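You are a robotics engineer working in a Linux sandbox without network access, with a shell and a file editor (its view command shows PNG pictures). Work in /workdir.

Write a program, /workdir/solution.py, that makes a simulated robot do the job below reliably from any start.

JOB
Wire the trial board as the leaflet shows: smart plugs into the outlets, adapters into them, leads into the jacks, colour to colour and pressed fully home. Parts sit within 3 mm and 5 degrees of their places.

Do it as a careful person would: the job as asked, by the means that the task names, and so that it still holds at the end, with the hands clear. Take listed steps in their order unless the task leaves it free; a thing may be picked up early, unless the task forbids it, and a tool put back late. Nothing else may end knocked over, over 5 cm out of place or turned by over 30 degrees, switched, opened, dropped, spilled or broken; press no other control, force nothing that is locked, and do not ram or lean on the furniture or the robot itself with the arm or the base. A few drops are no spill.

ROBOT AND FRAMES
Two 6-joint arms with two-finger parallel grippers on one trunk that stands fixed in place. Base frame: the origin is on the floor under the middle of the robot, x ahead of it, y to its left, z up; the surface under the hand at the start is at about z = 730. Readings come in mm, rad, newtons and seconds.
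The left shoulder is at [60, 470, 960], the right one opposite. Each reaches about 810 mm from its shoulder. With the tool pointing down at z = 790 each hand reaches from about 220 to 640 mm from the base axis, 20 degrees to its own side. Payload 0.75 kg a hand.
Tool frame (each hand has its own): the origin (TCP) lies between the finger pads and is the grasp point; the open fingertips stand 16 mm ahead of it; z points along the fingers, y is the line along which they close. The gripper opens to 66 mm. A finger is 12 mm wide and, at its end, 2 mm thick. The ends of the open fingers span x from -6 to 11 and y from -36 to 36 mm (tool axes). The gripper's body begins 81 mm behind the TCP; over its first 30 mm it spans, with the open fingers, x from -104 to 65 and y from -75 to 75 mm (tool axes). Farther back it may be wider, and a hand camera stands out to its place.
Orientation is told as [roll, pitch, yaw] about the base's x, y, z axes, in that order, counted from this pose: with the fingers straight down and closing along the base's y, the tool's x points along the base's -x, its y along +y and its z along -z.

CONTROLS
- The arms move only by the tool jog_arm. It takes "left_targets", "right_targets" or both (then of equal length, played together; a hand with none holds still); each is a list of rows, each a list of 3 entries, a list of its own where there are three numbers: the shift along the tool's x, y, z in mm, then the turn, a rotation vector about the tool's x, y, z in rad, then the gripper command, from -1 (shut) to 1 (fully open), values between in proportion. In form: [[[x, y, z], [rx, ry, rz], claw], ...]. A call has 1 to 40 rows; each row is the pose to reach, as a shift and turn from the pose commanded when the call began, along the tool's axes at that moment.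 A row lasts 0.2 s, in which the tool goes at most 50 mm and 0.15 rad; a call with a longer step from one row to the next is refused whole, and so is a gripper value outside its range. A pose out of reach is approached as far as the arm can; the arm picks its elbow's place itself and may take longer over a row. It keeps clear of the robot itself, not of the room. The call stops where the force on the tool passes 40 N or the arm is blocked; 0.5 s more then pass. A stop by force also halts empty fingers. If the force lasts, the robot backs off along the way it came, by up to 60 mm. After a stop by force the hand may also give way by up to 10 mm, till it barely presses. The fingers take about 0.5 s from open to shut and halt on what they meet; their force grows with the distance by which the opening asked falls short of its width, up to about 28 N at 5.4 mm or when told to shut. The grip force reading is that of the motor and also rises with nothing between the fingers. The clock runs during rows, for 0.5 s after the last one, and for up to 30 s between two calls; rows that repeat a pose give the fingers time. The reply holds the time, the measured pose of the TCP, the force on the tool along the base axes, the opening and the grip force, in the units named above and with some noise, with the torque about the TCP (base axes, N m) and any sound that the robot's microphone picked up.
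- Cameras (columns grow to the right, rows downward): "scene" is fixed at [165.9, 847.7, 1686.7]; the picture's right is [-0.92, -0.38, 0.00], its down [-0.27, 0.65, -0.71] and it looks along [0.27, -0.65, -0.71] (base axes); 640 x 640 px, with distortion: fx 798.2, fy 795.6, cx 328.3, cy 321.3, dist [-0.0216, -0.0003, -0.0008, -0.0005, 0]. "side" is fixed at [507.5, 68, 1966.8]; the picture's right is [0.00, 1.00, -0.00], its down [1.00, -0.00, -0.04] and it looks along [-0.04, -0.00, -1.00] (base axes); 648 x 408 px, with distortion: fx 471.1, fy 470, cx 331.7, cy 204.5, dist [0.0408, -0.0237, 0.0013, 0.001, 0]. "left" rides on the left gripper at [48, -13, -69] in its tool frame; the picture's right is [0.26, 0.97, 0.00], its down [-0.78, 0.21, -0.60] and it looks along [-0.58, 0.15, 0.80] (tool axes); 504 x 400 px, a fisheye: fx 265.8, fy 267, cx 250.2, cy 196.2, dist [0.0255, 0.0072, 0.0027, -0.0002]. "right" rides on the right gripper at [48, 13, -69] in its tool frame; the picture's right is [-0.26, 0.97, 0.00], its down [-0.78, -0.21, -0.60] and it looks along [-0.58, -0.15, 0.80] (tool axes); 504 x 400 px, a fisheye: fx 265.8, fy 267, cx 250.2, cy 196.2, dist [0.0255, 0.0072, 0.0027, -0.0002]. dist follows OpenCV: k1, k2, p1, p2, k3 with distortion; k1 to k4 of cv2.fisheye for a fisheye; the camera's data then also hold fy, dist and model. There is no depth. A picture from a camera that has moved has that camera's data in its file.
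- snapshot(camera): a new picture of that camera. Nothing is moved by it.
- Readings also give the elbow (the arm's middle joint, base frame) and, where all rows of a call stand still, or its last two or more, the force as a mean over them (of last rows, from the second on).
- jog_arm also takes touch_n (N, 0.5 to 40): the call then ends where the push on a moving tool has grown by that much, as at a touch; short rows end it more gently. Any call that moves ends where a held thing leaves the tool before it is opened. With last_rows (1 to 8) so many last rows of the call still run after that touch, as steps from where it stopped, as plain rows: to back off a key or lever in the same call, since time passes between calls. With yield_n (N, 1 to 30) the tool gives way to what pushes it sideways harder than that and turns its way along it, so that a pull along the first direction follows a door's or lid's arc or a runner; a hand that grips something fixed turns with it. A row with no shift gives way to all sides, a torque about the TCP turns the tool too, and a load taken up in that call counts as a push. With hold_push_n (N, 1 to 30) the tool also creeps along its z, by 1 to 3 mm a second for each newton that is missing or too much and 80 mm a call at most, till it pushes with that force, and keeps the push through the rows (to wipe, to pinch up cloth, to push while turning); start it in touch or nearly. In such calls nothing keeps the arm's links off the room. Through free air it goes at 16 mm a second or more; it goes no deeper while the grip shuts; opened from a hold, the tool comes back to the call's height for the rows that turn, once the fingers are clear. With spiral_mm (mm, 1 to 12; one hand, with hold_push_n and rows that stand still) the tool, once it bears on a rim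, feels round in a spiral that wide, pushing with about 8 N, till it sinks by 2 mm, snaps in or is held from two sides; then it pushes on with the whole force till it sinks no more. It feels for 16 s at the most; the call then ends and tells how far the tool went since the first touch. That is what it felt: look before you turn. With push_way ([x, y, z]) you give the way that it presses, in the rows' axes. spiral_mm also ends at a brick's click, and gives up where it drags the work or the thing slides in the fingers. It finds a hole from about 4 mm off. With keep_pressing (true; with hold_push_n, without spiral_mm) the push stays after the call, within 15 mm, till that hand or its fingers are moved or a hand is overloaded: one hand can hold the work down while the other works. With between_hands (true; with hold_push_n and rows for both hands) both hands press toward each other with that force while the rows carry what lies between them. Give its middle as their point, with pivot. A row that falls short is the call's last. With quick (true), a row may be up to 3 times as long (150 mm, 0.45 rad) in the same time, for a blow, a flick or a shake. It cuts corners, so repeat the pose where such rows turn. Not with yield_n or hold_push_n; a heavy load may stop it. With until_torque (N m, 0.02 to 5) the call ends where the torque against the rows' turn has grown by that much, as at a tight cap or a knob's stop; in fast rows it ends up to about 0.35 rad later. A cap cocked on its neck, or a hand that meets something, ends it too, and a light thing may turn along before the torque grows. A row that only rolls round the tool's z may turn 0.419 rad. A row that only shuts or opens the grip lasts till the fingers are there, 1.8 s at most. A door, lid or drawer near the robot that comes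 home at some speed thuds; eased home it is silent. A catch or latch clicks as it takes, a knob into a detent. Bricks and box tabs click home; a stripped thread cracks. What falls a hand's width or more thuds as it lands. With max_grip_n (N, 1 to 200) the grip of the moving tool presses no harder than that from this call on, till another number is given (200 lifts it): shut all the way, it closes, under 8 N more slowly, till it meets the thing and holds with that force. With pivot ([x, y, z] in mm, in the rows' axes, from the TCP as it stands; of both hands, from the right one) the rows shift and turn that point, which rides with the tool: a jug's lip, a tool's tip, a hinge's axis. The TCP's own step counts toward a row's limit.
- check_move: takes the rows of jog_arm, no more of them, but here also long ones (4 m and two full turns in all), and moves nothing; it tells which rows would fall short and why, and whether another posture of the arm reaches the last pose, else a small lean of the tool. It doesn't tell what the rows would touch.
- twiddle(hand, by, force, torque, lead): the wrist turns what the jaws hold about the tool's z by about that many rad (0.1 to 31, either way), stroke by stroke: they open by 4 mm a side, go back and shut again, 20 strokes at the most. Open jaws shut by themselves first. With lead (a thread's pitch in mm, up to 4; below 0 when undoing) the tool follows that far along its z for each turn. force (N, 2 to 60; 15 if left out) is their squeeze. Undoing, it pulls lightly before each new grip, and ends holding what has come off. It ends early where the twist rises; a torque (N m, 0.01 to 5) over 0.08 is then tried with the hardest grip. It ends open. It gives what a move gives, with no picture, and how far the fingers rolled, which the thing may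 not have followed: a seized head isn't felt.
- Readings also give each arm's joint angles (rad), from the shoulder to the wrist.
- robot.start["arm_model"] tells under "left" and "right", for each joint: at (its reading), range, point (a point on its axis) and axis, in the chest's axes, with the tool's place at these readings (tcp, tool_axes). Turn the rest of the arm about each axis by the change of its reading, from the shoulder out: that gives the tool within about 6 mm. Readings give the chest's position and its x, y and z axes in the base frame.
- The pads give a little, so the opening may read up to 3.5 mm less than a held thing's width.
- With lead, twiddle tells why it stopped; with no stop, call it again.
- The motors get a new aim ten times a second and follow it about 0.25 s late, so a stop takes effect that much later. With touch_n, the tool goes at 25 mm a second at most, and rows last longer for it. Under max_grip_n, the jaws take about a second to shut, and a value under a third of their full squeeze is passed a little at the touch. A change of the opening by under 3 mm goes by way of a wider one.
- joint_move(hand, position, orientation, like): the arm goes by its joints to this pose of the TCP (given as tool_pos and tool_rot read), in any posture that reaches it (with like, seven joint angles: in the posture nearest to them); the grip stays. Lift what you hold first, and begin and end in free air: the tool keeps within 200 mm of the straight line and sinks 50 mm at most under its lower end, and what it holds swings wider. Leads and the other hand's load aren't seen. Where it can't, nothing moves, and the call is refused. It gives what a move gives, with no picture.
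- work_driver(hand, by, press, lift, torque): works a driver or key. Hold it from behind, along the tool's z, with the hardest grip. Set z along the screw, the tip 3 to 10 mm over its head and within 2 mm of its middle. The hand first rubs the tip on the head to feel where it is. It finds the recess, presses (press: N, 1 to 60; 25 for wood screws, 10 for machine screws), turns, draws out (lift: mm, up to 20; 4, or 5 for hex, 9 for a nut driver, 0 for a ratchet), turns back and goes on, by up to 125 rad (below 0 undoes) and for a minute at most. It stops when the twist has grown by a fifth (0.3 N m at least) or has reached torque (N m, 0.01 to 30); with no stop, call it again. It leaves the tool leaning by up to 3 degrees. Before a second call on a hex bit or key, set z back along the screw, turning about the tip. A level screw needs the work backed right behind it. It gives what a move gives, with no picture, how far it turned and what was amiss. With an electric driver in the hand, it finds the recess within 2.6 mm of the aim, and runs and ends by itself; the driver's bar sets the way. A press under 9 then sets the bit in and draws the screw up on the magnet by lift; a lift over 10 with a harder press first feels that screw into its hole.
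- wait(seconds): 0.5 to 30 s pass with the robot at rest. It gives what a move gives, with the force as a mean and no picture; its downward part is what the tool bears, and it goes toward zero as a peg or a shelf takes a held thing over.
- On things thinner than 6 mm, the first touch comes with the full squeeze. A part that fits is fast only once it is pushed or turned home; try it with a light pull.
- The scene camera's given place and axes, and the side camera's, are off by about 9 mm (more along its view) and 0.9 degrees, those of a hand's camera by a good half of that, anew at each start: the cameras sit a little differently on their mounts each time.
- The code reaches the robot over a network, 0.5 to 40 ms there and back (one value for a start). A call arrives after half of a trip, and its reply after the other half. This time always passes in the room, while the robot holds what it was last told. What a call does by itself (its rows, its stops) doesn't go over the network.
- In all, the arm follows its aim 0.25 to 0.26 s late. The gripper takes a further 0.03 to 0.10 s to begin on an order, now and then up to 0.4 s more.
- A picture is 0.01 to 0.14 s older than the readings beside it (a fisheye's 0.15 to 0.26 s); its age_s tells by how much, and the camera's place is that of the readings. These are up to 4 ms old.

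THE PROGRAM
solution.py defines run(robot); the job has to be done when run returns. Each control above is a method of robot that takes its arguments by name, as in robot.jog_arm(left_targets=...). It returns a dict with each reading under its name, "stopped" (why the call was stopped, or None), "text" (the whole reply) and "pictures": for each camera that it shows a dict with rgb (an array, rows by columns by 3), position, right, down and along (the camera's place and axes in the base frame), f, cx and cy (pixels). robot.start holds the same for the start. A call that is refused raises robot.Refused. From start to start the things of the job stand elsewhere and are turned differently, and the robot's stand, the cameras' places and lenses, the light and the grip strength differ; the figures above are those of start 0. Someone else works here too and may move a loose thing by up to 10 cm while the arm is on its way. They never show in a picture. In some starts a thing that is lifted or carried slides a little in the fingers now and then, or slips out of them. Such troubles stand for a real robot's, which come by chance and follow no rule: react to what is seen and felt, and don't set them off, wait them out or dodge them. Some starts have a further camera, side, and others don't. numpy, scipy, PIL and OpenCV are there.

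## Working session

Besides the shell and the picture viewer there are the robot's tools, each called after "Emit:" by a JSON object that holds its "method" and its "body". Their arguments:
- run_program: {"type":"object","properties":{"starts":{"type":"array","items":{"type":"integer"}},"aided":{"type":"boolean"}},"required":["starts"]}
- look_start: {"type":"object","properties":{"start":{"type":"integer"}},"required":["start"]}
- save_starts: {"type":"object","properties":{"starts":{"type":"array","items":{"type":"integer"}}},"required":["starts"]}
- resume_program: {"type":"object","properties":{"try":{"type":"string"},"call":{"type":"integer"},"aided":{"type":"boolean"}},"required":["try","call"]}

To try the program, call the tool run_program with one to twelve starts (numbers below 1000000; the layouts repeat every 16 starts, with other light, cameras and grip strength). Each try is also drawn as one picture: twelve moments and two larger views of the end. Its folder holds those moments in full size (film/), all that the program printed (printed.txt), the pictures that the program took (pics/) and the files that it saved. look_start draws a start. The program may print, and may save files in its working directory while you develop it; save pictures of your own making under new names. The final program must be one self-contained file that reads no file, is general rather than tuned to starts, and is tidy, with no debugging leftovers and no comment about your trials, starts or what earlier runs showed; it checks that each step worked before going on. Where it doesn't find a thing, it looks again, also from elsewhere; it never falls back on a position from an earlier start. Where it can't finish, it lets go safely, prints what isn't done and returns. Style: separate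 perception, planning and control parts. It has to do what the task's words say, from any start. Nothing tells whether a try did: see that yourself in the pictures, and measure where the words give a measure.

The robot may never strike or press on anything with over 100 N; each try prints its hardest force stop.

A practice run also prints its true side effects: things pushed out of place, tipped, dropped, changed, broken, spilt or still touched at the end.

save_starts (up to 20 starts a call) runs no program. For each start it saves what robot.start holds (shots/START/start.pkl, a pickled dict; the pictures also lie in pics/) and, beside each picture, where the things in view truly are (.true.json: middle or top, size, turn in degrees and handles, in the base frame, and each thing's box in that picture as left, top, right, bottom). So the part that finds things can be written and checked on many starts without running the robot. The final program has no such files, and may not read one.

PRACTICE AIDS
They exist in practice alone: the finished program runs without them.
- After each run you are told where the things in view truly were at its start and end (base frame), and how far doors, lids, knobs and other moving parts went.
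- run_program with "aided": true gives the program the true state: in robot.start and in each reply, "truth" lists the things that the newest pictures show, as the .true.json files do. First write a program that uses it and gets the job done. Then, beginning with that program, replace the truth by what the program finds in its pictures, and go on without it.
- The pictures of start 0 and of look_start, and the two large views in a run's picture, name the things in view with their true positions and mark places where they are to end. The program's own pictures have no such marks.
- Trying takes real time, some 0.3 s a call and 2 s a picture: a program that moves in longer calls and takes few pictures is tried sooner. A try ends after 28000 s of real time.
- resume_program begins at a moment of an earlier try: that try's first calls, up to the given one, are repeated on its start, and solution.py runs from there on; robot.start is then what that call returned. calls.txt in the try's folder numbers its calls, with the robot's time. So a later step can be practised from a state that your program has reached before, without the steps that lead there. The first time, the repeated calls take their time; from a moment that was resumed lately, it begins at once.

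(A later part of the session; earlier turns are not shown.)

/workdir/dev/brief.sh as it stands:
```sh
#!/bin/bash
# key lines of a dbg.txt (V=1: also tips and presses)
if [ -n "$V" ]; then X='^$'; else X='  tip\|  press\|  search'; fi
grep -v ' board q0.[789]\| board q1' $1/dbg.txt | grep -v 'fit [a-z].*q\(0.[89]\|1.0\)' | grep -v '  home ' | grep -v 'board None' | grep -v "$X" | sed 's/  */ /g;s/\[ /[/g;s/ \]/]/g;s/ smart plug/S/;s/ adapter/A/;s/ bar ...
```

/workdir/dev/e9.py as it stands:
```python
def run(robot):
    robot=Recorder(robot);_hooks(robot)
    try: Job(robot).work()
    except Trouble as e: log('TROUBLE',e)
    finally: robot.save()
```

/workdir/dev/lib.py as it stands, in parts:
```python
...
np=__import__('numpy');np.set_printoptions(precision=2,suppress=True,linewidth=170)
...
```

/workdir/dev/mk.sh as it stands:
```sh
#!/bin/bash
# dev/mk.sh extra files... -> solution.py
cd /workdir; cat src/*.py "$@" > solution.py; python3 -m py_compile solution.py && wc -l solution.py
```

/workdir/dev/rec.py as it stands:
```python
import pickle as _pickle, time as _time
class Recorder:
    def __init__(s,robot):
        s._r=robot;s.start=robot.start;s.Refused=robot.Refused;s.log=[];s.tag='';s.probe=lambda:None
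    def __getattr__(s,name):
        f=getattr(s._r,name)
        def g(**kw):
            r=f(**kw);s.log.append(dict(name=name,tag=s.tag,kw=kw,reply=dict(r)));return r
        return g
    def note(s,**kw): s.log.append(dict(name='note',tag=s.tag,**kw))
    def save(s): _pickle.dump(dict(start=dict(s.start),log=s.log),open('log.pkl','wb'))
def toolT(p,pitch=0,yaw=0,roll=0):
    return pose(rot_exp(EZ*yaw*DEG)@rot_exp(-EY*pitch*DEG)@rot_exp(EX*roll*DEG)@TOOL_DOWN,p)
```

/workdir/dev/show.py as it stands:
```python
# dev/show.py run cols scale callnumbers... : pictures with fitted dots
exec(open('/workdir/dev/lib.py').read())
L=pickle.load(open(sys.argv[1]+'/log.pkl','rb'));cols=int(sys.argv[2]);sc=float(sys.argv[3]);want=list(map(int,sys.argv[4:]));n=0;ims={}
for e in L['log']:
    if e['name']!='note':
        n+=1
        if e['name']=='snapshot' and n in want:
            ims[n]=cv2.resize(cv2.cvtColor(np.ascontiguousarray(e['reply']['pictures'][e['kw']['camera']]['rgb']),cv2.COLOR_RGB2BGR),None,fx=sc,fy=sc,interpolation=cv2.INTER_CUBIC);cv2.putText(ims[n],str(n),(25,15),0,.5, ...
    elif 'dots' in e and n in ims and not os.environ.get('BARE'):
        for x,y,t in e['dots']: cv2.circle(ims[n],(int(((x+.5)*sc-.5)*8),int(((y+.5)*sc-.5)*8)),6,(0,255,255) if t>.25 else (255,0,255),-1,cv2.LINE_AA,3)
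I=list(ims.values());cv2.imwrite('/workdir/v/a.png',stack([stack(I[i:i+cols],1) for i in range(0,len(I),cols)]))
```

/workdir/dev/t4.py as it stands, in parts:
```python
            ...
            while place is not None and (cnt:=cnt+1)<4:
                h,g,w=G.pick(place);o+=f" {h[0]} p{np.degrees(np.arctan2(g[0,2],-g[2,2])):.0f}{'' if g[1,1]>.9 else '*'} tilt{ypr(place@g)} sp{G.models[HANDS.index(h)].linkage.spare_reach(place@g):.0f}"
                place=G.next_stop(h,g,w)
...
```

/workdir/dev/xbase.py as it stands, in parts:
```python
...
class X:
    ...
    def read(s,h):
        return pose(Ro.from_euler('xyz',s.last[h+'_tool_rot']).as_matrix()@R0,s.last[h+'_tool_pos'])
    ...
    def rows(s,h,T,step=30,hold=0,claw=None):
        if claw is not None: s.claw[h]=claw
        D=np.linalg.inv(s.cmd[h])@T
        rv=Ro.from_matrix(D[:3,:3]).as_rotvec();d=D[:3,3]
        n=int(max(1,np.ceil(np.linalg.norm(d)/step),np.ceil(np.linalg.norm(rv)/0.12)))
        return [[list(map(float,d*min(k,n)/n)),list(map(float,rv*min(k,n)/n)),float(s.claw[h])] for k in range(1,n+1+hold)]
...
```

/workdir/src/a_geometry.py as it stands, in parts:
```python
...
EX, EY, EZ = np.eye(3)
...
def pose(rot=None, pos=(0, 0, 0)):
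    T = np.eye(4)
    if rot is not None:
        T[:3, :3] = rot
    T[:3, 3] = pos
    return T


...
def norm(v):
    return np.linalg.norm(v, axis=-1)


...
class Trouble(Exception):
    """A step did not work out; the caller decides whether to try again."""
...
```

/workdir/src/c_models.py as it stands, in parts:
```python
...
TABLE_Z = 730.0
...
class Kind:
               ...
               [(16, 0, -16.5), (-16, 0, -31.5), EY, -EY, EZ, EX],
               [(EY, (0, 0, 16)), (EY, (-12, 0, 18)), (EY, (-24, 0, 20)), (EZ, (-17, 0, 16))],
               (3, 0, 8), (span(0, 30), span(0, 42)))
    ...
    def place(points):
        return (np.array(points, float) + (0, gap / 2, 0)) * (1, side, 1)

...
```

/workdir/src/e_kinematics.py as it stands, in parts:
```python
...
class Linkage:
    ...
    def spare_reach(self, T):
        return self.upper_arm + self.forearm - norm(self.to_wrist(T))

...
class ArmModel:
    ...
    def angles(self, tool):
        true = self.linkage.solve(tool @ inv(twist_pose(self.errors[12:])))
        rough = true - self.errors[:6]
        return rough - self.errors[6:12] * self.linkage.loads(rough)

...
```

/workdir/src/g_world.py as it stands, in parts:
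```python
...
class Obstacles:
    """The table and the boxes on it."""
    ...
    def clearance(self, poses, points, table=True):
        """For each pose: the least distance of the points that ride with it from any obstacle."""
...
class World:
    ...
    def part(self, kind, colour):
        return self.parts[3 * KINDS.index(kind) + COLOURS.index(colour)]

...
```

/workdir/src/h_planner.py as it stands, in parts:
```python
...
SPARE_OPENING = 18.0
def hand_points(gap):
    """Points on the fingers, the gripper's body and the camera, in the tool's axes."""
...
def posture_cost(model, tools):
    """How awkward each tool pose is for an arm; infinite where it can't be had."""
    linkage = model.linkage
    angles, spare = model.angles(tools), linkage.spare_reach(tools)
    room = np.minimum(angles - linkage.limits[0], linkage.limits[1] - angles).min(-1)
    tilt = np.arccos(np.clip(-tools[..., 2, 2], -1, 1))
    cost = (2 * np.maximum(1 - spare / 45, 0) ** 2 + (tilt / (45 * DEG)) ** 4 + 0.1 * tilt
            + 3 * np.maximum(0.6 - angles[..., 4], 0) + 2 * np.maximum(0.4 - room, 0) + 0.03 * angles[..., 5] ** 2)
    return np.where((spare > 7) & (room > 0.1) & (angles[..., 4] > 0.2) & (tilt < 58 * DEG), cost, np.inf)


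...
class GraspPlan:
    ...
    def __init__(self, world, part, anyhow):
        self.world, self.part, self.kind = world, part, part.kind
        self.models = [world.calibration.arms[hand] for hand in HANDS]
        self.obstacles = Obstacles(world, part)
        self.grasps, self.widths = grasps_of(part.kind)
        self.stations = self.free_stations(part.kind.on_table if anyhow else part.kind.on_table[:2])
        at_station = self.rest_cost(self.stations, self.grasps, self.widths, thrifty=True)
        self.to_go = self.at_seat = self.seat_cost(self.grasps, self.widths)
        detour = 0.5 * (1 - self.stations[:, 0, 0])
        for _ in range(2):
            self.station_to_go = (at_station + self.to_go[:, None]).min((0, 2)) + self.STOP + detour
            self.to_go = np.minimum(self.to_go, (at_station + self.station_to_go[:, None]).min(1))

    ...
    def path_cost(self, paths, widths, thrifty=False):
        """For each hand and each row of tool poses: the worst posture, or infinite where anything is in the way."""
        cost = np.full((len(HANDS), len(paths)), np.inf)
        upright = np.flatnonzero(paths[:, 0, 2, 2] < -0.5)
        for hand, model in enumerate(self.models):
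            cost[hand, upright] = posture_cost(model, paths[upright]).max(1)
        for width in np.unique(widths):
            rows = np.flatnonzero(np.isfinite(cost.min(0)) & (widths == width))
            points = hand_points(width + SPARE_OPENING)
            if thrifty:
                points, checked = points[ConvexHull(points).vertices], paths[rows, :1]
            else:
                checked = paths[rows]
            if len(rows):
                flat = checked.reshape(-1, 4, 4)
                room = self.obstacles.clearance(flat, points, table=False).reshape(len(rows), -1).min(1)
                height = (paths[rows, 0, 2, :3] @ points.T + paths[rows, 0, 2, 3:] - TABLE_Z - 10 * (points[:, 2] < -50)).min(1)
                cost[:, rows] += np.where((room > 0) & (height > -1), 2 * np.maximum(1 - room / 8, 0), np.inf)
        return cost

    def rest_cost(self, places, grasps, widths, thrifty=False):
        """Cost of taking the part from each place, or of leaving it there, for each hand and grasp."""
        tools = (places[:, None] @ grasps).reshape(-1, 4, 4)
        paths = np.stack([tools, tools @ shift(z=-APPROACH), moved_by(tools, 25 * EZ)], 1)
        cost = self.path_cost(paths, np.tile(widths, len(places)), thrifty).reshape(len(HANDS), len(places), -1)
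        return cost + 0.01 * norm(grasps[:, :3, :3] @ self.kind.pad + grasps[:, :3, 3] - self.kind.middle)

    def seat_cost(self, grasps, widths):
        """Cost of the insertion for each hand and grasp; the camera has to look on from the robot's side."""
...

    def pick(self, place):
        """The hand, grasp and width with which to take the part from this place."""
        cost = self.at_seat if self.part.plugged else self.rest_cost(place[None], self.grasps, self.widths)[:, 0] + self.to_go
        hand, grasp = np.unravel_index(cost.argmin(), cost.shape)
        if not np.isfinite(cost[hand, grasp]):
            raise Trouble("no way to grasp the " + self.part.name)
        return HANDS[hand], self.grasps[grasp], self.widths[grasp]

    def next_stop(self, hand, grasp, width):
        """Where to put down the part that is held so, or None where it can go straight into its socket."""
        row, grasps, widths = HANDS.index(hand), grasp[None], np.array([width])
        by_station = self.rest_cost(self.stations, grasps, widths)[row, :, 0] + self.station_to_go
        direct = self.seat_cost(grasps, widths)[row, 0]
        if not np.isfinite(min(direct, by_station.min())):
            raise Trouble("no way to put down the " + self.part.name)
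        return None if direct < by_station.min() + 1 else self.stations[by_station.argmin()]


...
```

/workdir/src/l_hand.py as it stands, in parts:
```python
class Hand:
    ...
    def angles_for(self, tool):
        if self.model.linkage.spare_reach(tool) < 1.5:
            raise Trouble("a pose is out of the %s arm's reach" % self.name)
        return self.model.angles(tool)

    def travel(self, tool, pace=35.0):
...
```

```bash
cd /workdir; python3 - <<'E'
import re
p='src/h_planner.py';s=open(p).read()
s=s.replace("""            + 3 * np.maximum(0.6 - angles[..., 4], 0) + 2 * np.maximum(0.4 - room, 0) + 0.03 * angles[..., 5] ** 2)
    return np.where((spare > 7) & (room > 0.1) &""","""            + 3 * np.maximum(0.6 - angles[..., 4], 0) + 2 * np.maximum(0.4 - room, 0) + 6 * np.maximum(1 - room / 0.12, 0) ** 2
            + 0.03 * angles[..., 5] ** 2)
    return np.where((spare > 7) & (room > 0.005) &""")
s=s.replace("""            points = hand_points(width + SPARE_OPENING)
            if thrifty:
                points, checked = points[ConvexHull(points).vertices], paths[rows, :1]
            else:
                checked = paths[rows]
            if len(rows):
                flat = checked.reshape(-1, 4, 4)
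                room = self.obstacles.clearance(flat, points, table=False).reshape(len(rows), -1).min(1)
                height = (paths[rows, 0, 2, :3] @ points.T + paths[rows, 0, 2, 3:] - TABLE_Z - 10 * (points[:, 2] < -50)).min(1)
                cost[:, rows] += np.where((room > 0) & (height > -1), 2 * np.maximum(1 - room / 8, 0), np.inf)
""","""            points = hand_points(width + SPARE_OPENING)
            height = (paths[rows, 0, 2, :3] @ points.T + paths[rows, 0, 2, 3:] - TABLE_Z - 10 * (points[:, 2] < -50)).min(1)
            cost[:, rows[height <= -1]], rows = np.inf, rows[height > -1]
            if len(rows):
                checked = paths[rows, :2 if thrifty else 3].reshape(-1, 4, 4)
                points = points[ConvexHull(points).vertices] if thrifty else points
                room = self.obstacles.clearance(checked, points, table=False).reshape(len(rows), -1).min(1)
                cost[:, rows] += np.where(room > 0, 2 * np.maximum(1 - room / 8, 0), np.inf)
""")
s=s.replace("""        return cost + 0.01 * norm(grasps[:, :3, :3] @ self.kind.pad + grasps[:, :3, 3] - self.kind.middle)
""","""        off_middle = norm(grasps[:, :3, :3] @ self.kind.pad + grasps[:, :3, 3] - self.kind.middle)
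        return cost + 0.01 * off_middle + (off_middle / 25) ** 4
""")
s=s.replace("""        cost = self.at_seat if self.part.plugged else self.rest_cost(place[None], self.grasps, self.widths)[:, 0] + self.to_go
""","""        self.obstacles = Obstacles(self.world, self.part)
        cost = self.seat_cost(self.grasps, self.widths) if self.part.plugged else self.cost_from(place)
""")
s=s.replace("""    def pick(self, place):""","""    def cost_from(self, place):
        return self.rest_cost(place[None], self.grasps, self.widths)[:, 0] + self.to_go

    def pick(self, place):""")
s=s.replace("""        self.to_go = self.at_seat = self.seat_cost(self.grasps, self.widths)
        detour = 0.5 * (1 - self.stations[:, 0, 0])
        for _ in range(2):
            self.station_to_go = (at_station + self.to_go[:, None]).min((0, 2)) + self.STOP + detour
""","""        self.to_go = self.seat_cost(self.grasps, self.widths)
        self.toll = self.STOP + 0.5 * (1 - self.stations[:, 0, 0])
        for _ in range(2):
            self.station_to_go = (at_station + self.to_go[:, None]).min((0, 2)) + self.toll
""")
s=s.replace("""        by_station = self.rest_cost(self.stations, grasps, widths)[row, :, 0] + self.station_to_go
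        direct = self.seat_cost(grasps, widths)[row, 0]
        if not np.isfinite(min(direct, by_station.min())):
            raise Trouble("no way to put down the " + self.part.name)
        return None if direct < by_station.min() + 1 else self.stations[by_station.argmin()]
""","""        leaving = self.rest_cost(self.stations, grasps, widths)[row, :, 0]
        likely = np.argsort(leaving + self.station_to_go)[:12]
        by_station = [leaving[i] + self.toll[i] + self.cost_from(self.stations[i]).min() for i in likely]
        direct = self.seat_cost(grasps, widths)[row, 0]
        if not np.isfinite(min(direct, *by_station)):
            raise Trouble("no way to put down the " + self.part.name)
        return None if direct < min(by_station) + 1 else self.stations[likely[np.argmin(by_station)]]
""")
open(p,'w').write(s)
p='src/c_models.py';s=open(p).read()
s=s.replace("(EY, (-24, 0, 20)), (EZ, (-17, 0, 16))]","(EY, (-24, 0, 20)), (EY, (-30, 0, 25)), (EY, (-35, 0, 29)), (EZ, (-17, 0, 16))]")
open(p,'w').write(s)
p='src/l_hand.py';s=open(p).read()
s=s.replace("""        if self.model.linkage.spare_reach(tool) < 1.5:
            raise Trouble("a pose is out of the %s arm's reach" % self.name)
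        return self.model.angles(tool)
""","""        angles, linkage = self.model.angles(tool), self.model.linkage
        if linkage.spare_reach(tool) < 1.5 or (angles < linkage.limits[0]).any() or (angles > linkage.limits[1]).any():
            raise Trouble("a pose is out of the %s arm's reach" % self.name)
        return angles
""")
open(p,'w').write(s)
E
sed -i "s/p{np.degrees(np.arctan2(g\[0,2\],-g\[2,2\])):.0f}/p{np.degrees(np.arctan2(g[0,2],-g[2,2])):.0f} x{(g@np.r_[p.kind.pad,1])[0]:.0f}/" dev/t4.py
(timeout 500 python3 dev/t4.py 3 7 1 > /tmp/o1 &  timeout 500 python3 dev/t4.py 8 2 9 10 15 >/tmp/o2; wait); grep -h 'start\|adap\|blue b\|no way' /tmp/o1; grep 'start\|blue adap\|no way' /tmp/o2
```

```text
start 3
   blue adap l p53 x-30* tilt52 sp26 ->[285,-38 y-20 x^-44 tilt8] r p30 x0 tilt14 sp106 seat sp52 8.3
   red adapt l p38 x-12 tilt38 sp36 seat sp69 6.4
   blue barr l p15 x-15 tilt15 sp58 ->[304,0 y0 x^0 tilt15] r p15 x-15 tilt15 sp104 seat sp78 1.1
start 7
   blue adap l p45 x-24* tilt45 sp30 ->[284,-40 y0 x^-44 tilt1] r p30 x0 tilt14 sp88 seat sp52 10.4
   red adapt l p30 x0 tilt30 sp34 seat sp48 8.9
   blue barr l p23 x-15* tilt23 sp51 ->[288,93 y100 x^0 tilt23] r p15 x-15 tilt15 sp54 seat sp78 0.9
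start 1
   blue adap l p30 x0 tilt30 sp50 seat sp75 9.6
   red adapt l p23 x0 tilt23 sp55 seat sp104 8.7
   blue barr l p0 x-15 tilt0 sp216 ->[292,133 y80 x^0 tilt0] l p23 x-15 tilt23 sp125 seat sp28 1.7
start 8
   blue adap l p45 x-24 tilt45 sp36 ->[285,-38 y-20 x^-44 tilt1] r p30 x0 tilt14 sp106 seat sp51 7.8
start 2
   blue adap l p38 x-24 tilt38 sp24 ->[286,4 y-40 x^-44 tilt7] r p30 x0 tilt14 sp94 seat sp52 11.1
start 9
   blue adap l p30 x-24 tilt30 sp15 ->[285,2 y-20 x^-44 tilt14] r p30 x0 tilt14 sp73 seat sp52 9.9
start 10
   blue adap l p38 x-12 tilt38 sp39 seat sp15 7.2
start 15
   blue adap l p38 x-12 tilt38 sp36 seat sp15 11.4
```

```bash
cd /workdir; dev/mk.sh dev/rec.py dev/hooks.py dev/e9.py
```

```text
1930 solution.py
```

Emit:
{"method": "run_program", "body": {"starts": [0,1,3,5]}}

```text
start 0: the program ran to its end; ended at 1701 s after 1107 calls; force stops 2, the hardest at 40 N; side effects: none; picture: runs/014_start0/film.png
truly, at the start (base frame, mm): green smart plug middle [631.0, -290.0, 762.0], turned -107.0 degrees; red smart plug middle [611.0, -357.0, 762.0], turned -107.0 degrees; blue smart plug middle [651.0, -223.0, 762.0], turned -107.0 degrees; green adapter middle [656.0, 321.0, 760.0], turned -102.0 degrees; red adapter middle [637.0, 238.0, 760.0], turned -102.0 degrees; blue adapter middle [619.0, 155.0, 760.0], turned -102.0 degrees; green barrel plug middle [379.0, 382.0, 736.0], turned -102.0 degrees; red barrel plug middle [361.0, 299.0, 736.0], turned -102.0 degrees; blue barrel plug middle [343.0, 216.0, 736.0], turned -102.0 degrees; blue adapter lead middle [474.0, 187.0, 735.0]
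truly, at the end (base frame, mm): green smart plug middle [499.0, 95.0, 782.0], turned -90.0 degrees; red smart plug middle [500.0, 30.0, 781.0], turned -90.0 degrees; blue smart plug middle [500.0, -35.0, 781.0], turned -90.0 degrees; green adapter middle [485.0, 94.0, 823.0], turned -91.0 degrees; red adapter middle [492.0, 30.0, 816.0], turned -90.0 degrees; blue adapter middle [492.0, -36.0, 816.0], turned -90.0 degrees; green barrel plug middle [397.0, 325.0, 736.0], turned -177.0 degrees; red barrel plug middle [375.0, 261.0, 736.0], turned -173.0 degrees; blue barrel plug middle [348.0, 183.0, 736.0], turned -164.0 degrees; smart plug holder middle [635.0, -292.0, 740.0], turned -107.0 degrees; green adapter lead middle [412.0, 182.0, 749.0]; red adapter lead middle [403.0, 117.0, 755.0]; adapter holder middle [651.0, 236.0, 740.0], turned -103.0 degrees; blue adapter lead middle [396.0, 46.0, 754.0]

start 1: the program ran to its end; ended at 779 s after 497 calls; force stops 7, the hardest at 40 N; side effects: none; picture: runs/014_start1/film.png
truly, at the start (base frame, mm): green smart plug middle [597.0, -281.0, 762.0], turned -59.0 degrees; red smart plug middle [634.0, -341.0, 762.0], turned -59.0 degrees; blue smart plug middle [561.0, -222.0, 762.0], turned -59.0 degrees; green adapter middle [661.0, 411.0, 760.0], turned -90.0 degrees; red adapter middle [660.0, 326.0, 760.0], turned -90.0 degrees; blue adapter middle [660.0, 241.0, 760.0], turned -90.0 degrees; green barrel plug middle [377.0, 412.0, 736.0], turned -90.0 degrees; red barrel plug middle [377.0, 327.0, 736.0], turned -90.0 degrees; blue barrel plug middle [377.0, 242.0, 736.0], turned -90.0 degrees; smart plug holder middle [601.0, -279.0, 740.0], turned -59.0 degrees;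 blue adapter lead middle [531.0, 288.0, 736.0]
truly, at the end (base frame, mm): green smart plug middle [500.0, 195.0, 781.0], turned -90.0 degrees; red smart plug middle [499.0, 130.0, 781.0], turned -90.0 degrees; blue smart plug middle [500.0, 65.0, 781.0], turned -90.0 degrees; green adapter middle [661.0, 411.0, 760.0], turned -90.0 degrees; red adapter middle [492.0, 130.0, 818.0], turned -90.0 degrees; blue adapter middle [492.0, 65.0, 816.0], turned -90.0 degrees; green barrel plug middle [377.0, 412.0, 736.0], turned -90.0 degrees; red barrel plug middle [382.0, 316.0, 736.0], turned -144.0 degrees; blue barrel plug middle [380.0, 241.0, 738.0], turned -112.0 degrees; blue adapter lead middle [484.0, 178.0, 785.0]; red adapter lead middle [423.0, 199.0, 756.0]; adapter holder middle [674.0, 326.0, 740.0], turned -90.0 degrees; green adapter lead middle [512.0, 411.0, 735.0]; leaflet middle [811.0, -25.0, 863.0], turned -90.0 degrees; smart plug holder middle [599.0, -279.0, 740.0], turned -58.0 degrees

start 3: the program ran to its end; ended at 1738 s after 1091 calls; force stops 6, the hardest at 40 N; side effects: none; picture: runs/014_start3/film.png
truly, at the start (base frame, mm): green smart plug middle [532.0, -394.0, 762.0], turned -87.0 degrees; red smart plug middle [536.0, -463.0, 762.0], turned -87.0 degrees; blue smart plug middle [528.0, -324.0, 762.0], turned -87.0 degrees; green adapter middle [703.0, 450.0, 760.0], turned -70.0 degrees; red adapter middle [731.0, 370.0, 760.0], turned -70.0 degrees; blue adapter middle [760.0, 290.0, 760.0], turned -70.0 degrees; green barrel plug middle [436.0, 355.0, 736.0], turned -70.0 degrees; red barrel plug middle [464.0, 275.0, 736.0], turned -70.0 degrees; blue barrel plug middle [493.0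, 195.0, 736.0], turned -70.0 degrees; smart plug holder middle [537.0, -393.0, 740.0], turned -87.0 degrees
truly, at the end (base frame, mm): green smart plug middle [500.0, 95.0, 781.0], turned -90.0 degrees; red smart plug middle [500.0, 30.0, 781.0], turned -90.0 degrees; blue smart plug middle [500.0, -35.0, 781.0], turned -90.0 degrees; green adapter middle [492.0, 93.0, 820.0], turned -89.0 degrees; red adapter middle [492.0, 30.0, 816.0], turned -90.0 degrees; blue adapter middle [492.0, -35.0, 816.0], turned -90.0 degrees; green barrel plug middle [434.0, 329.0, 738.0], turned -58.0 degrees; red barrel plug middle [457.0, 254.0, 736.0], turned 167.0 degrees; blue barrel plug middle [363.0, 107.0, 736.0], turned 158.0 degrees; smart plug holder middle [537.0, -393.0, 740.0], turned -87.0 degrees; green adapter lead middle [447.0, 189.0, 765.0]; red adapter lead middle [432.0, 115.0, 753.0]

start 5: the program ran to its end; ended at 789 s after 483 calls; force stops 2, the hardest at 40 N; side effects: none; picture: runs/014_start5/film.png
truly, at the start (base frame, mm): green smart plug middle [406.0, -350.0, 762.0], turned -82.0 degrees; red smart plug middle [416.0, -420.0, 762.0], turned -82.0 degrees; blue smart plug middle [397.0, -281.0, 762.0], turned -82.0 degrees; green adapter middle [662.0, 344.0, 760.0], turned -94.0 degrees; red adapter middle [656.0, 259.0, 760.0], turned -94.0 degrees; blue adapter middle [650.0, 174.0, 760.0], turned -94.0 degrees; green barrel plug middle [379.0, 363.0, 736.0], turned -94.0 degrees; red barrel plug middle [373.0, 278.0, 736.0], turned -94.0 degrees; blue barrel plug middle [368.0, 193.0, 736.0], turned -94.0 degrees; smart plug holder middle [411.0, -350.0, 740.0], turned -82.0 degrees; blue adapter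 lead middle [502.0, 184.0, 735.0]
truly, at the end (base frame, mm): green smart plug middle [500.0, 95.0, 781.0], turned -90.0 degrees; red smart plug middle [500.0, 30.0, 781.0], turned -90.0 degrees; blue smart plug middle [500.0, -35.0, 781.0], turned -90.0 degrees; green adapter middle [493.0, 94.0, 816.0], turned -89.0 degrees; red adapter middle [492.0, 30.0, 816.0], turned -90.0 degrees; blue adapter middle [492.0, -35.0, 816.0], turned -90.0 degrees; green barrel plug middle [389.0, 336.0, 736.0], turned -161.0 degrees; red barrel plug middle [380.0, 252.0, 736.0], turned -171.0 degrees; blue barrel plug middle [281.0, 11.0, 738.0], turned 168.0 degrees; blue adapter lead middle [356.0, -47.0, 759.0]; red adapter lead middle [406.0, 113.0, 754.0]; green adapter lead middle [419.0, 191.0, 756.0]; smart plug holder middle [411.0, -350.0, 740.0], turned -82.0 degrees; adapter holder middle [669.0, 258.0, 740.0], turned -94.0 degrees
```

```bash
cd /workdir; dev/brief.sh runs/014_start5 | cut -c1-170
```

```text
20 PICK blueS right at [393.2 -279. 752.2] y8 up[-0. -0. 1.] g[-0.3 0. 26.5] pitch 23
29 INSERT blueS right gap 35.2
62 SEAT blueS [-0.3 0.1 0.7] [-0.1 -0.4 0.] seated snapped
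62 PICK redS right at [412. -417.3 752.4] y8 up[-0. -0. 1.] g[3. 0. 26.] pitch 0
70 fit redS q0.63 n195 sup0.31 x3 d [1.9 -1.8 0.6] [-1.7 -3.1 -0.5]
70 PUT_DOWN [286.7 45.7 745.2] y-60 up[-0.6 0. 0.8] gap 35.5
76 PICK redS left at [286. 45.2 744.2] y-60 up[-0.6 -0. 0.8] g[-0.3 0. 26.5] pitch 23
85 INSERT redS left gap 35.4
114 SEAT redS [-0.1 0.1 0.1] [-0.1 0.3 0.4] seated snapped
114 PICK greenS right at [403.7 -348.5 750.7] y8 up[0. -0. 1.] g[5. 0. 25.] pitch -15
124 PUT_DOWN [371.8 -44.3 746.] y-20 up[0.4 0. 0.9] gap 35.4
130 PICK greenS left at [371.4 -44.2 745.2] y-20 up[0.4 -0. 0.9] g[1.9 0. 26.3] pitch 8
139 INSERT greenS left gap 35.4
162 SEAT greenS [-0.2 0.1 0.1] [-0.1 0.5 0.] seated snapped
162 PICK blueA left at [655.2 178.3 750.6] y-4 up[-0. -0. 1.] g[-13.4 0. 26.4] pitch 30
171 PUT_DOWN [287.2 44.8 743.7] y-60 up[-0.7 0. 0.7] gap 30.2
177 PICK blueA right at [287.9 41.8 745.8] y-60 up[-0.7 -0. 0.7] g[-0.3 0. 24.5] pitch 23
186 INSERT blueA right gap 30.3
215 SEAT blueA [-1.1 0.4 1.7] [0. 0.3 -0.] seated snapped
215 PICK redA left at [662.5 260.7 750.2] y-3 up[-0. 0. 1.] g[-1.4 0. 24.4] pitch 30
224 INSERT redA left gap 30.2
286 SEAT redA [-1.3 -0.3 1.7] [0.3 0.4 0.] seated snapped
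286 PICK greenA left at [666.6 344.8 750.8] y-3 up[-0. -0. 1.] g[0.8 0. 24.5] pitch 15
295 INSERT greenA left gap 30.1
328 PRINT stopped in row 3 (left hand): the force on the tool passed its limit at 40 N (the readings are from after the stop); the commanded pose is now the measured one
332 SEAT greenA [-0.4 -0.1 2.] [-0.4 -0.3 -0.1] NOT SEATED snapped
332 PICK greenA left at [497.8 96.6 808.6] y-0 up[0. -0. 1.] g[0.8 0. 24.5] pitch 15
340 INSERT greenA left gap 30.1
358 SEAT greenA [-0.4 -0.8 2.1] [0.7 -0.2 0.8] NOT SEATED snapped
358 PICK greenA left at [497.8 95.4 808.1] y1 up[0. 0. 1.] g[0.8 0. 24.5] pitch 15
366 INSERT greenA left gap 30.2
382 PRINT a pose is out of the left arm's reach
382 PICK greenA left at [498.7 95.7 812.7] y-1 up[0. 0. 1.] g[0.8 0. 24.5] pitch 15
389 INSERT greenA left gap 30.0
402 PRINT stopped in row 2 (left hand): the force on the tool passed its limit at 40 N (the readings are from after the stop); the commanded pose is now the measured one
406 SEAT greenA [0.1 -0.7 1.8] [0. 0.1 0.9] seated snapped
406 LOCATE blueB
408 PICK blueB left at [354.8 196.7 735.2] y102 up[-0. -0. 1.] g[-12. 0. 13.] pitch 0
417 PUT_DOWN [303.6 0. 736.5] y0 up[0. 0. 1.] gap 12.0
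423 PICK blueB right at [305.2 9.8 743.9] y45 up[0. 0.1 1.] g[-13.7 0. 13.3] pitch 8
429 fit blueB q0.79 n115 sup0.61 x2 d [-0.7 -0.8 1.4] [2.9 0.3 -0.]
433 PRINT the fingers did not close on the blueB
433 PICK blueB right at [302.4 4.9 748.9] y45 up[-0. 0.2 1.] g[-13.7 0. 13.3] pitch 8
435 fit blueB q0.79 n105 sup0.67 x2 d [0.6 -0.8 5.6] [2.9 1. 1.]
438 fit blueB q0.76 n109 sup0.67 x2 d [0.2 -0.5 -0.7] [1.3 0.4 0.]
442 PRINT the fingers did not close on the blueB
442 PICK blueB right at [304.6 3.8 753.4] y47 up[-0. 0.3 1.] g[-13.7 0. 13.3] pitch 8
444 fit blueB q0.79 n104 sup0.66 x2 d [-0.7 -0.8 2.9] [2.3 0.7 0.4]
446 fit blueB q0.72 n93 sup0.67 x2 d [0.4 -0.8 -1.6] [0.3 -0. -0.1]
450 PRINT the fingers did not close on the blueB
450 PICK blueB right at [305.8 2.4 754.3] y47 up[-0. 0.3 0.9] g[-15.3 0. 13.4] pitch 15
452 fit blueB q0.76 n100 sup0.62 x2 d [-1.9 0.1 0.7] [1.2 0.3 0.9]
458 PRINT the fingers did not close on the blueB
458 PICK blueB right at [304.6 5.8 741.9] y50 up[-0.1 0.5 0.8] g[-17. 0. 13.2] pitch 23
466 PRINT the fingers did not close on the blueB
466 PICK blueB right at [301.7 7.5 742.1] y61 up[-0.2 0.6 0.8] g[-20.2 0. 12.2] pitch 38
468 fit blueB q0.76 n72 sup0.68 x2 d [-1.4 3.1 -1.6] [0.3 0.9 2.9]
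470 fit blueB q0.73 n79 sup0.63 x2 d [0.6 -0.2 -0.8] [0.5 0.4 1.]
474 PRINT the fingers did not close on the blueB
474 PICK blueB right at [298. 8.5 742.] y65 up[-0.1 0.6 0.8] g[-22.6 0. 10.9] pitch 23*
483 PRINT the fingers did not close on the blueB
483 PRINT no way to grasp the blueB
483 PRINT no way to grasp the blueB
483 PRINT no way to grasp the blueB
483 PRINT no way to grasp the blueB
483 PRINT no way to grasp the blueB
483 PRINT no way to grasp the blueB
483 PRINT no way to grasp the blueB
483 PRINT no way to grasp the blueB
483 PRINT no way to grasp the blueB
483 PRINT no way to grasp the blueB
483 PRINT no way to grasp the blueB
483 PRINT no way to grasp the blueB
483 PRINT no way to grasp the blueB
483 PRINT no way to grasp the blueB
483 PRINT no way to grasp the blueB
483 TROUBLE the blueB could not be plugged in
```

```bash
cd /workdir; python3 dev/show.py runs/014_start5 3 0.8 417 419 423 425 429 435; sed -n '/^406 LOCATE/,/^435/p' runs/014_start5/dbg.txt | cut -c1-150
```

```text
406 LOCATE blue barrel plug
408   board q0.97 n101 s0
408   search  blue ba q0.97 m37+ red bar q0.98 m41+ green b q1.00 m44+ 1s
408 PICK blue barrel plug left at [354.8 196.7 735.2] y102 up[-0. -0.  1.] g[-12.   0.  13.] pitch 0
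410   fit blue barrel plug q0.93 n113 sup0.87 x1 d [-1.3  1.5 -0.5] [0.9 0.1 0.5]
412   home 2 [-0.3 -0.9 -0.6] 0.2 trim [-0.2 20.   7.2  1.  -3.4  0. ]
413   fit blue barrel plug q0.92 n97 sup0.86 x1 d [-0.2  0.8 -0.3] [2.1 0.1 0.2]
417   fit blue barrel plug q0.99 n60 sup0.87 x1 d [ 0.4 -0.3  1.6] [ 0.1 -0.5 -0.2]
417 PUT_DOWN [303.6   0.  736.5] y0 up[0. 0. 1.] gap 12.0
419   fit blue barrel plug q0.99 n57 sup0.88 x1 d [-0.   0.1  0.2] [ 0.3 -2.2  0.2]
423   fit blue barrel plug q0.90 n122 sup0.87 x2 d [1.5 9.8 7.4] [ 5.5  1.7 44.5]
423 PICK blue barrel plug right at [305.2   9.8 743.9] y45 up[0.  0.1 1. ] g[-13.7   0.   13.3] pitch 8
426   fit blue barrel plug q0.82 n110 sup0.56 x2 d [-4.7 -0.1  3.8] [4.6 1.1 0.6]
428   home 2 [0.4 1.  1.9] 0.5 trim [ 2.7 -2.7 13.5  5.5 -5.1 -6. ]
429   fit blue barrel plug q0.79 n115 sup0.61 x2 d [-0.7 -0.8  1.4] [ 2.9  0.3 -0. ]
433 PRINT the fingers did not close on the blue barrel plug
433 PICK blue barrel plug right at [302.4   4.9 748.9] y45 up[-0.   0.2  1. ] g[-13.7   0.   13.3] pitch 8
435   fit blue barrel plug q0.79 n105 sup0.67 x2 d [ 0.6 -0.8  5.6] [2.9 1.  1. ]
```

View /workdir/v/a.png

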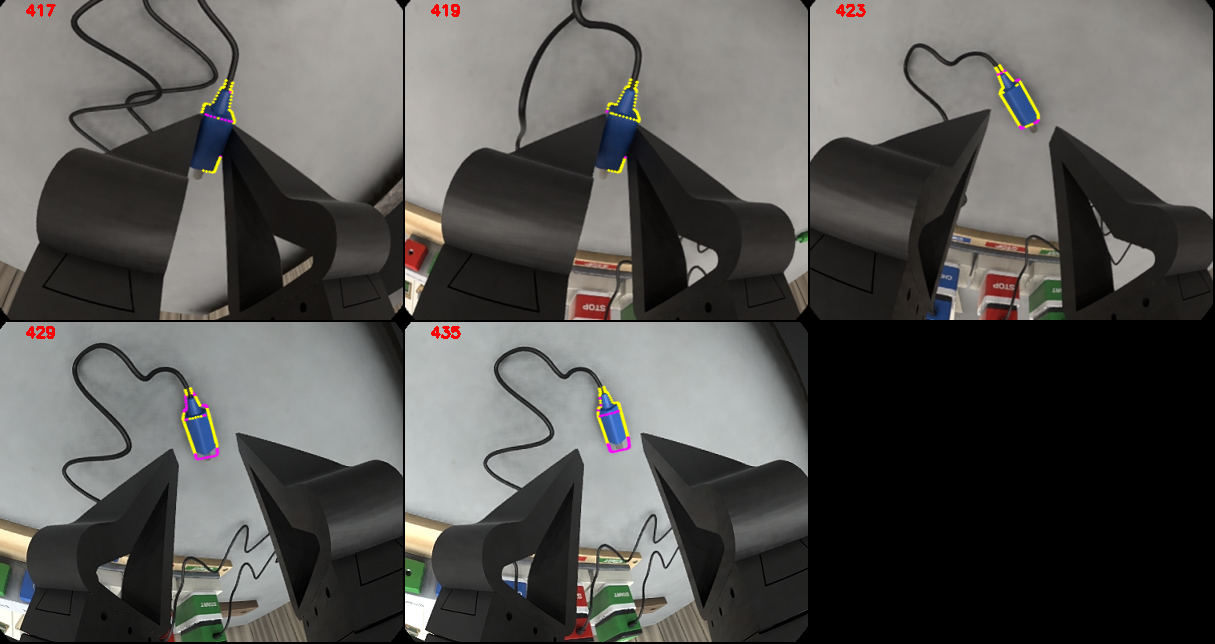

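```bash
cd /workdir; cat > dev/brief.sh <<'E'
#!/bin/bash
# key lines of a dbg.txt (V=1: also tips and presses); optional from/to call numbers
if [ -n "$V" ]; then X='^$'; else X='  tip\|  press\|  search'; fi
awk -v a=${2:-0} -v b=${3:-99999} '$1>=a && $1<=b' $1/dbg.txt | grep -v ' board q0.[789]\| board q1' | grep -v 'fit [a-z].*q\(0.[89]\|1.0\)' | grep -v '  home ' | grep -v 'board None' | grep -v "$X" | sed 's/  */ /g;s/\[ /[/g;s/ \]/]/g;s/ smart plug/S/;s/ adapter/A/;s/ barrel plug/B/;s/-0\. /0 /g;s/0\. /0 /g;s/(the readings are from.*//;s/; the commanded pose.*//;s/up\[0 0 1.\] //;s/ g\[[^]]*\]//;s/the force on the tool passed its limit at //' | uniq | cut -c1-150
E
dev/brief.sh runs/014_start1 | grep -v 'PICK\|INSERT\|PUT_D' | head -50; V=1 dev/brief.sh runs/014_start5 295 333
```

```text
77 SEAT blueS [-0.3 0.1 0.2] [0.2 0.5 -0.1] seated snapped
124 fit redS q0.76 n226 sup0.32 x2 d [0.6 0 0.1] [-0.3 -1.6 0.1]
128 SEAT redS [-0.2 -0.1 -0.1] [-0.1 0.3 0.1] seated snapped
149 fit greenS q0.79 n236 sup0.19 x2 d [0 0.1 0.6] [-0.2 0.1 0.]
167 fit greenS q0.78 n235 sup0.16 x2 d [0 0 0.] [0 0 0.]
169 fit greenS q0.73 n201 sup0.17 x2 d [0.1 -0.1 0.] [-0.2 -0.1 -0.]
171 fit greenS q0.75 n220 sup0.18 x2 d [0 -0.1 0.1] [-0.4 0 -0.]
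175 SEAT greenS [-0.4 -0.2 0.1] [-0.1 0.4 0.1] seated snapped
206 PRINT stopped in row 6 (left hand): 40 N 
210 SEAT blueA [-0.9 0 1.4] [-0.3 0.1 -0.] seated snapped
247 PRINT stopped in row 3 (left hand): 40 N 
251 SEAT redA [-0.2 0 3.3] [-0.1 3.3 0.2] NOT SEATED snapped
266 PRINT stopped in row 6 (left hand): 40 N 
270 SEAT redA [0 0 2.8] [-0.1 3.2 -0.3] NOT SEATED snapped
295 SEAT redA [-2.1 0.4 5.6] [-0.6 0.2 -0.3] NOT SEATED snapped
314 fit FAILED redA q0.60 n197 sup0.74 x3 d [0.6 0 3.2] [-0.3 4.3 0.4]
314 PRINT the redA is not to be seen in the hand
318 SEAT redA [-0.1 0.4 2.5] [-0.3 3. 0.1] NOT SEATED snapped
344 SEAT redA [-1.7 0.4 4.8] [-0.2 0.3 -0.4] NOT SEATED snapped
358 PRINT stopped in row 6 (left hand): 40 N 
362 SEAT redA [-0.2 -0.2 3.2] [0.4 2.7 0.4] NOT SEATED snapped
377 PRINT stopped in row 6 (left hand): 40 N 
381 SEAT redA [0.1 -0.2 2.7] [0.5 2.9 0.2] NOT SEATED snapped
406 SEAT redA [-1.8 0.3 5.2] [-0.3 0.6 -0.3] NOT SEATED snapped
432 SEAT redA [-2. 0.2 5.] [0 -0.8 -0.3] NOT SEATED snapped
449 PRINT stopped in row 4 (left hand): 40 N 
453 SEAT redA [0.5 0.1 2.8] [-0.4 3.2 0.3] NOT SEATED snapped
479 SEAT redA [-1.5 0.3 5.] [-0.1 0.8 -0.1] NOT SEATED snapped
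493 PRINT stopped in row 6 (left hand): 40 N 
497 SEAT redA [-0.4 0 3.2] [0.2 1.9 -0.4] NOT SEATED snapped
497 TROUBLE the redA could not be plugged in
295 INSERT greenA left gap 30.1
297 tip [-2.4 0.4] d 14.8 rot [0.8 0.8 -0.] F [0.9 -0.4 4.3] snaps 3
301 tip [0.5 -1.4] d 5.9 rot [-0.2 -0.2 0.] F [1.9 -3.3 3.1] snaps 3
305 tip [-0.7 -0.6] d 1.3 rot [0 0 0.1] F [3.6 -2.3 4.] snaps 3
308 tip [0.2 -0.3] d 2.2 rot [0.1 0.1 -0.] F [2.9 -2.4 4.3] snaps 3
310 tip [-0.1 -0.8] d -1.0 rot [0.2 -0.3 -0.4] F [2.2 -2.3 10.3] snaps 3
314 tip [-0.4 -1.1] d 4.7 rot [-0.1 -0.1 -0.1] F [-0.1 0.3 3.8] snaps 3
318 tip [0.2 0.5] d 4.3 rot [0 0.1 0.2] F [2.7 -1.9 2.3] snaps 3
320 tip [-0.3 -0.4] d -3.4 rot [0 -0.4 -0.5] F [0.7 0.8 7.9] snaps 3
321 press 12
323 tip [-0.9 -0.1] d -14.3 rot [0.3 0.1 -0.2] F [1.9 -0.8 16.8] snaps 4
323 press 19
325 tip [-0.8 0.1] d -14.3 rot [-0.2 0.1 -0.] F [17.8 -16.1 22.8] snaps 4
325 press 25
327 tip [-0.8 0.3] d -14.2 rot [-0.3 0.2 0.] F [6. -3.4 23.9] snaps 4
327 press 28
328 PRINT stopped in row 3 (left hand): 40 N 
328 press 0
332 SEAT greenA [-0.4 -0.1 2.] [-0.4 -0.3 -0.1] NOT SEATED snapped
332 PICK greenA left at [497.8 96.6 808.6] y-0 pitch 15
```

```bash
cd /workdir; dev/brief.sh runs/014_start0 | grep -v 'PICK\|INSERT\|PUT_D\|fit' | head -32; echo; dev/brief.sh runs/014_start3 | grep -v 'PICK\|INSERT\|PUT_D\|fit' | head -24; V=1 dev/brief.sh runs/014_start1 219 251 | grep tip; ls runs/014_start1/film | head -20
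```

```text
59 SEAT blueS [-0.1 0 0.1] [0.4 0.1 -0.1] seated snapped
109 SEAT redS [-0.2 0 0.5] [-0.1 -0.1 0.] seated snapped
165 SEAT greenS [-0.2 0.1 0.2] [0 0.4 0.3] seated snapped
226 SEAT blueA [-1.1 -0.3 1.6] [0.5 0.6 -0.] seated snapped
249 PRINT stopped in row 4 (left hand): 40 N 
253 SEAT redA [-1.1 0 1.8] [-0.6 0.4 -0.1] seated snapped
280 PRINT stopped in row 4 (left hand): 40 N 
284 SEAT greenA [-0.1 -0.2 2.1] [-0.3 -0.3 0.2] NOT SEATED snapped
308 PRINT a pose is out of the left arm's reach
310 PRINT the greenA is not where it was
310 LOCATE greenA
351 PRINT the greenA is not to be found
351 LOCATE greenA
393 PRINT the greenA is not to be found
393 LOCATE greenA
435 PRINT the greenA is not to be found
435 LOCATE greenA
477 PRINT the greenA is not to be found
477 LOCATE greenA
519 PRINT the greenA is not to be found
519 LOCATE greenA
561 PRINT the greenA is not to be found
561 LOCATE greenA
603 PRINT the greenA is not to be found
603 LOCATE greenA
645 PRINT the greenA is not to be found
645 LOCATE greenA
687 PRINT the greenA is not to be found
687 LOCATE greenA
729 PRINT the greenA is not to be found
729 LOCATE greenA
771 PRINT the greenA is not to be found

53 SEAT blueS [-0.4 -0.1 4.1] [0.2 -1.9 -0.3] NOT SEATED NO SNAP
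71 SEAT blueS [-0.1 0.1 0.1] [0.4 0.3 -0.6] seated snapped
125 PRINT stopped in row 3 (left hand): 40 N 
129 SEAT redS [-0.1 0.1 -0.] [-0.1 0.1 -0.] seated snapped
161 PRINT the greenS is not to be seen in the hand
172 PRINT the greenS is not to be seen in the hand
180 PRINT the greenS is not to be seen in the hand
192 PRINT the greenS is not to be seen in the hand
212 PRINT the greenS is not to be seen in the hand
232 PRINT the greenS is not to be seen in the hand
265 SEAT greenS [-0.2 -0.1 -0.2] [0 0.2 0.2] seated snapped
309 PRINT stopped in row 6 (right hand): 40 N 
313 SEAT blueA [-0.9 -0.1 1.5] [0.5 0.1 -0.1] seated snapped
357 PRINT stopped in row 9 (left hand): 40 N 
361 SEAT redA [-1.2 0.3 2.2] [0 -0.6 -0.3] NOT SEATED snapped
376 PRINT stopped in row 6 (left hand): 40 N 
380 SEAT redA [-0.5 0.1 1.7] [-0.4 -0.5 0.2] seated snapped
422 SEAT greenA [-0.7 -0.2 2.3] [0.5 -0.7 -0.2] NOT SEATED snapped
439 PRINT stopped in row 4 (left hand): 40 N 
443 SEAT greenA [-0.9 -0.1 2.1] [0.1 -0.5 0.6] NOT SEATED snapped
469 SEAT greenA [-1.6 -0.1 2.9] [0.8 -2.5 -0.4] NOT SEATED snapped
485 PRINT stopped in row 3 (left hand): 40 N 
489 SEAT greenA [-0.7 -0.3 2.2] [0.4 -0.7 0.2] NOT SEATED snapped
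515 PRINT the board is not to be seen
221 tip [2.5 -5.1] d 25.1 rot [-1. -0.9 -0.1] F [0.7 -0.5 3.5] snaps 4
225 tip [-1.5 0.1] d 2.0 rot [0.1 0 -0.3] F [0.5 0.4 3.6] snaps 4
229 tip [-0.8 0.] d 2.8 rot [0.4 0 0.1] F [-0.5 -0.1 3.2] snaps 4
231 tip [-0.8 -0.4] d 1.9 rot [0.1 -0.1 0.1] F [2.7 -1.3 3.5] snaps 4
233 tip [-0.4 -0.5] d 2.0 rot [-0.1 0.1 0.2] F [1.4 -0.2 3.7] snaps 4
235 tip [-0.8 -0.1] d -3.0 rot [0.3 -0.2 -0.2] F [1.6 0 6.3] snaps 4
238 tip [-0.5 0.2] d -11.6 rot [-0.3 -0.3 0.] F [7.4 -6.6 20.] snaps 4
240 tip [-0.6 0.2] d -12.2 rot [-0.5 -0.1 0.] F [7.7 -4.9 21.7] snaps 4
242 tip [-1.1 0.7] d -12.6 rot [-0.5 0.7 0.5] F [7. -3.4 22.3] snaps 4
244 tip [-1.3 0.9] d -12.9 rot [-0.2 0.4 0.4] F [19.1 -14.2 27.5] snaps 4
246 tip [-1.4 0.9] d -13.2 rot [-0.1 0.1 0.4] F [18.2 -13.1 26.7] snaps 5
00_0s.png
01_32s.png
02_74s.png
03_102s.png
04_134s.png
05_172s.png
06_249s.png
07_321s.png
08_405s.png
09_502s.png
10_690s.png
11_779s.png
```

```bash
cd /workdir; BARE=1 python3 dev/show.py runs/014_start1 3 0.8 210 221 233 246 251 295; cp v/a.png v/b.png; V=1 dev/brief.sh runs/014_start0 284 312
```

```text
284 SEAT greenA [-0.1 -0.2 2.1] [-0.3 -0.3 0.2] NOT SEATED snapped
284 PICK greenA left at [505.7 96.2 808.6] y0 pitch 15
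292 INSERT greenA left gap 30.5
293 tip [-0.5 -0.8] d -13.8 rot [1.2 0.4 0.2] F [-13.2 12.2 3.1] snaps 4
294 press 12
296 tip [-0.9 0.1] d -13.6 rot [-0.6 0.2 -0.3] F [21.4 -17.8 -0.7] snaps 4
296 press 19
298 tip [-0.9 0.3] d -13.6 rot [-0.8 -0.6 0.2] F [14.6 -10.2 0.2] snaps 4
298 press 25
300 tip [-1.7 0.9] d -12.7 rot [-1.3 -1.7 0.2] F [-0.4 4.4 1.3] snaps 4
300 press 28
302 tip [-1.7 0.6] d -13.1 rot [-0.4 -1.5 -0.3] F [-3. 7.5 3.8] snaps 4
302 press 28
304 tip [-1.8 0.1] d -13.0 rot [0.5 -1.6 -0.6] F [-12.4 12.8 5.7] snaps 4
304 press 31
306 tip [-0.1 -0.6] d -13.8 rot [1.9 1. -0.5] F [-15. 14.5 8.] snaps 4
306 press 0
308 PRINT a pose is out of the left arm's reach
308 PICK greenA left at [507.7 95. 819.5] y-1 pitch 15
310 fit FAILED greenA q0.59 n199 sup0.37 x3 d [-9.4 3.4 6.9] [3.3 -5.9 3.9]
310 PRINT the greenA is not where it was
310 LOCATE greenA
312 search 0s
```

View /workdir/v/b.png

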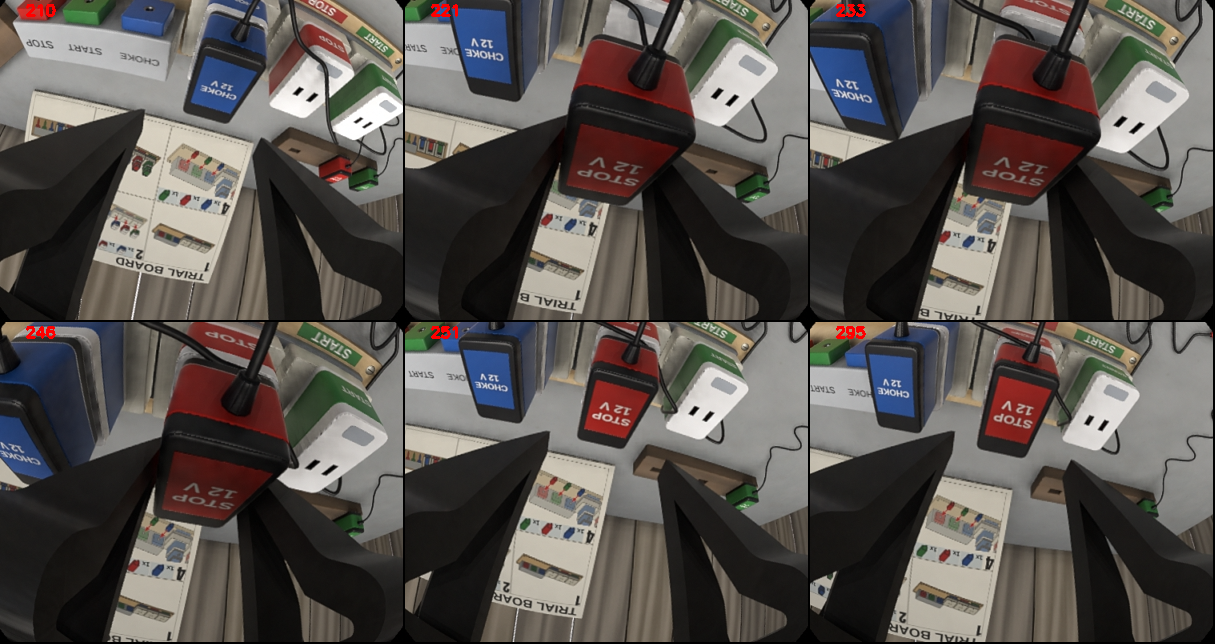

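```bash
cd /workdir; cat dev/k2.py; sed -n '/^270 /,/^312 /p' runs/014_start0/dbg.txt | grep -v fit | cut -c1-140 | head -60
```

```text
exec(open('dev/lib.py').read())
L=pickle.load(open(sys.argv[1]+'/log.pkl','rb'));K={h:Linkage(L['start'],h) for h in HANDS};C={};n=0;a,b=map(int,sys.argv[2:4]);np.set_printoptions(precision=1)
for e in L['log']:
    if e['name']=='note':continue
    n+=1
    if e['name']=='joint_move':
        k=e['kw'];C[k['hand']]=pose(Rotation.from_euler('xyz',k['orientation']).as_matrix()@TOOL_DOWN,k['position'])
    if e['name']=='jog_arm':
        for h in HANDS:
            if h+'_targets' in e['kw']:
                r=e['kw'][h+'_targets'][-1];C[h]=C[h]@twist_pose(np.r_[r[0],r[1]]);R=e['reply'];T=read_tool_pose(R,h)
                if R['stopped']: C[h]=T
                q=K[h].solve(T)
                if a<=n<=b: print(n,h[0],len(e['kw'][h+'_targets']),'cmd',C[h][:3,3],'read',T[:3,3],'q',q*1e3,'c-q',(K[h].solve(C[h])-q)*1e3,'F',R[h+'_force'])
```

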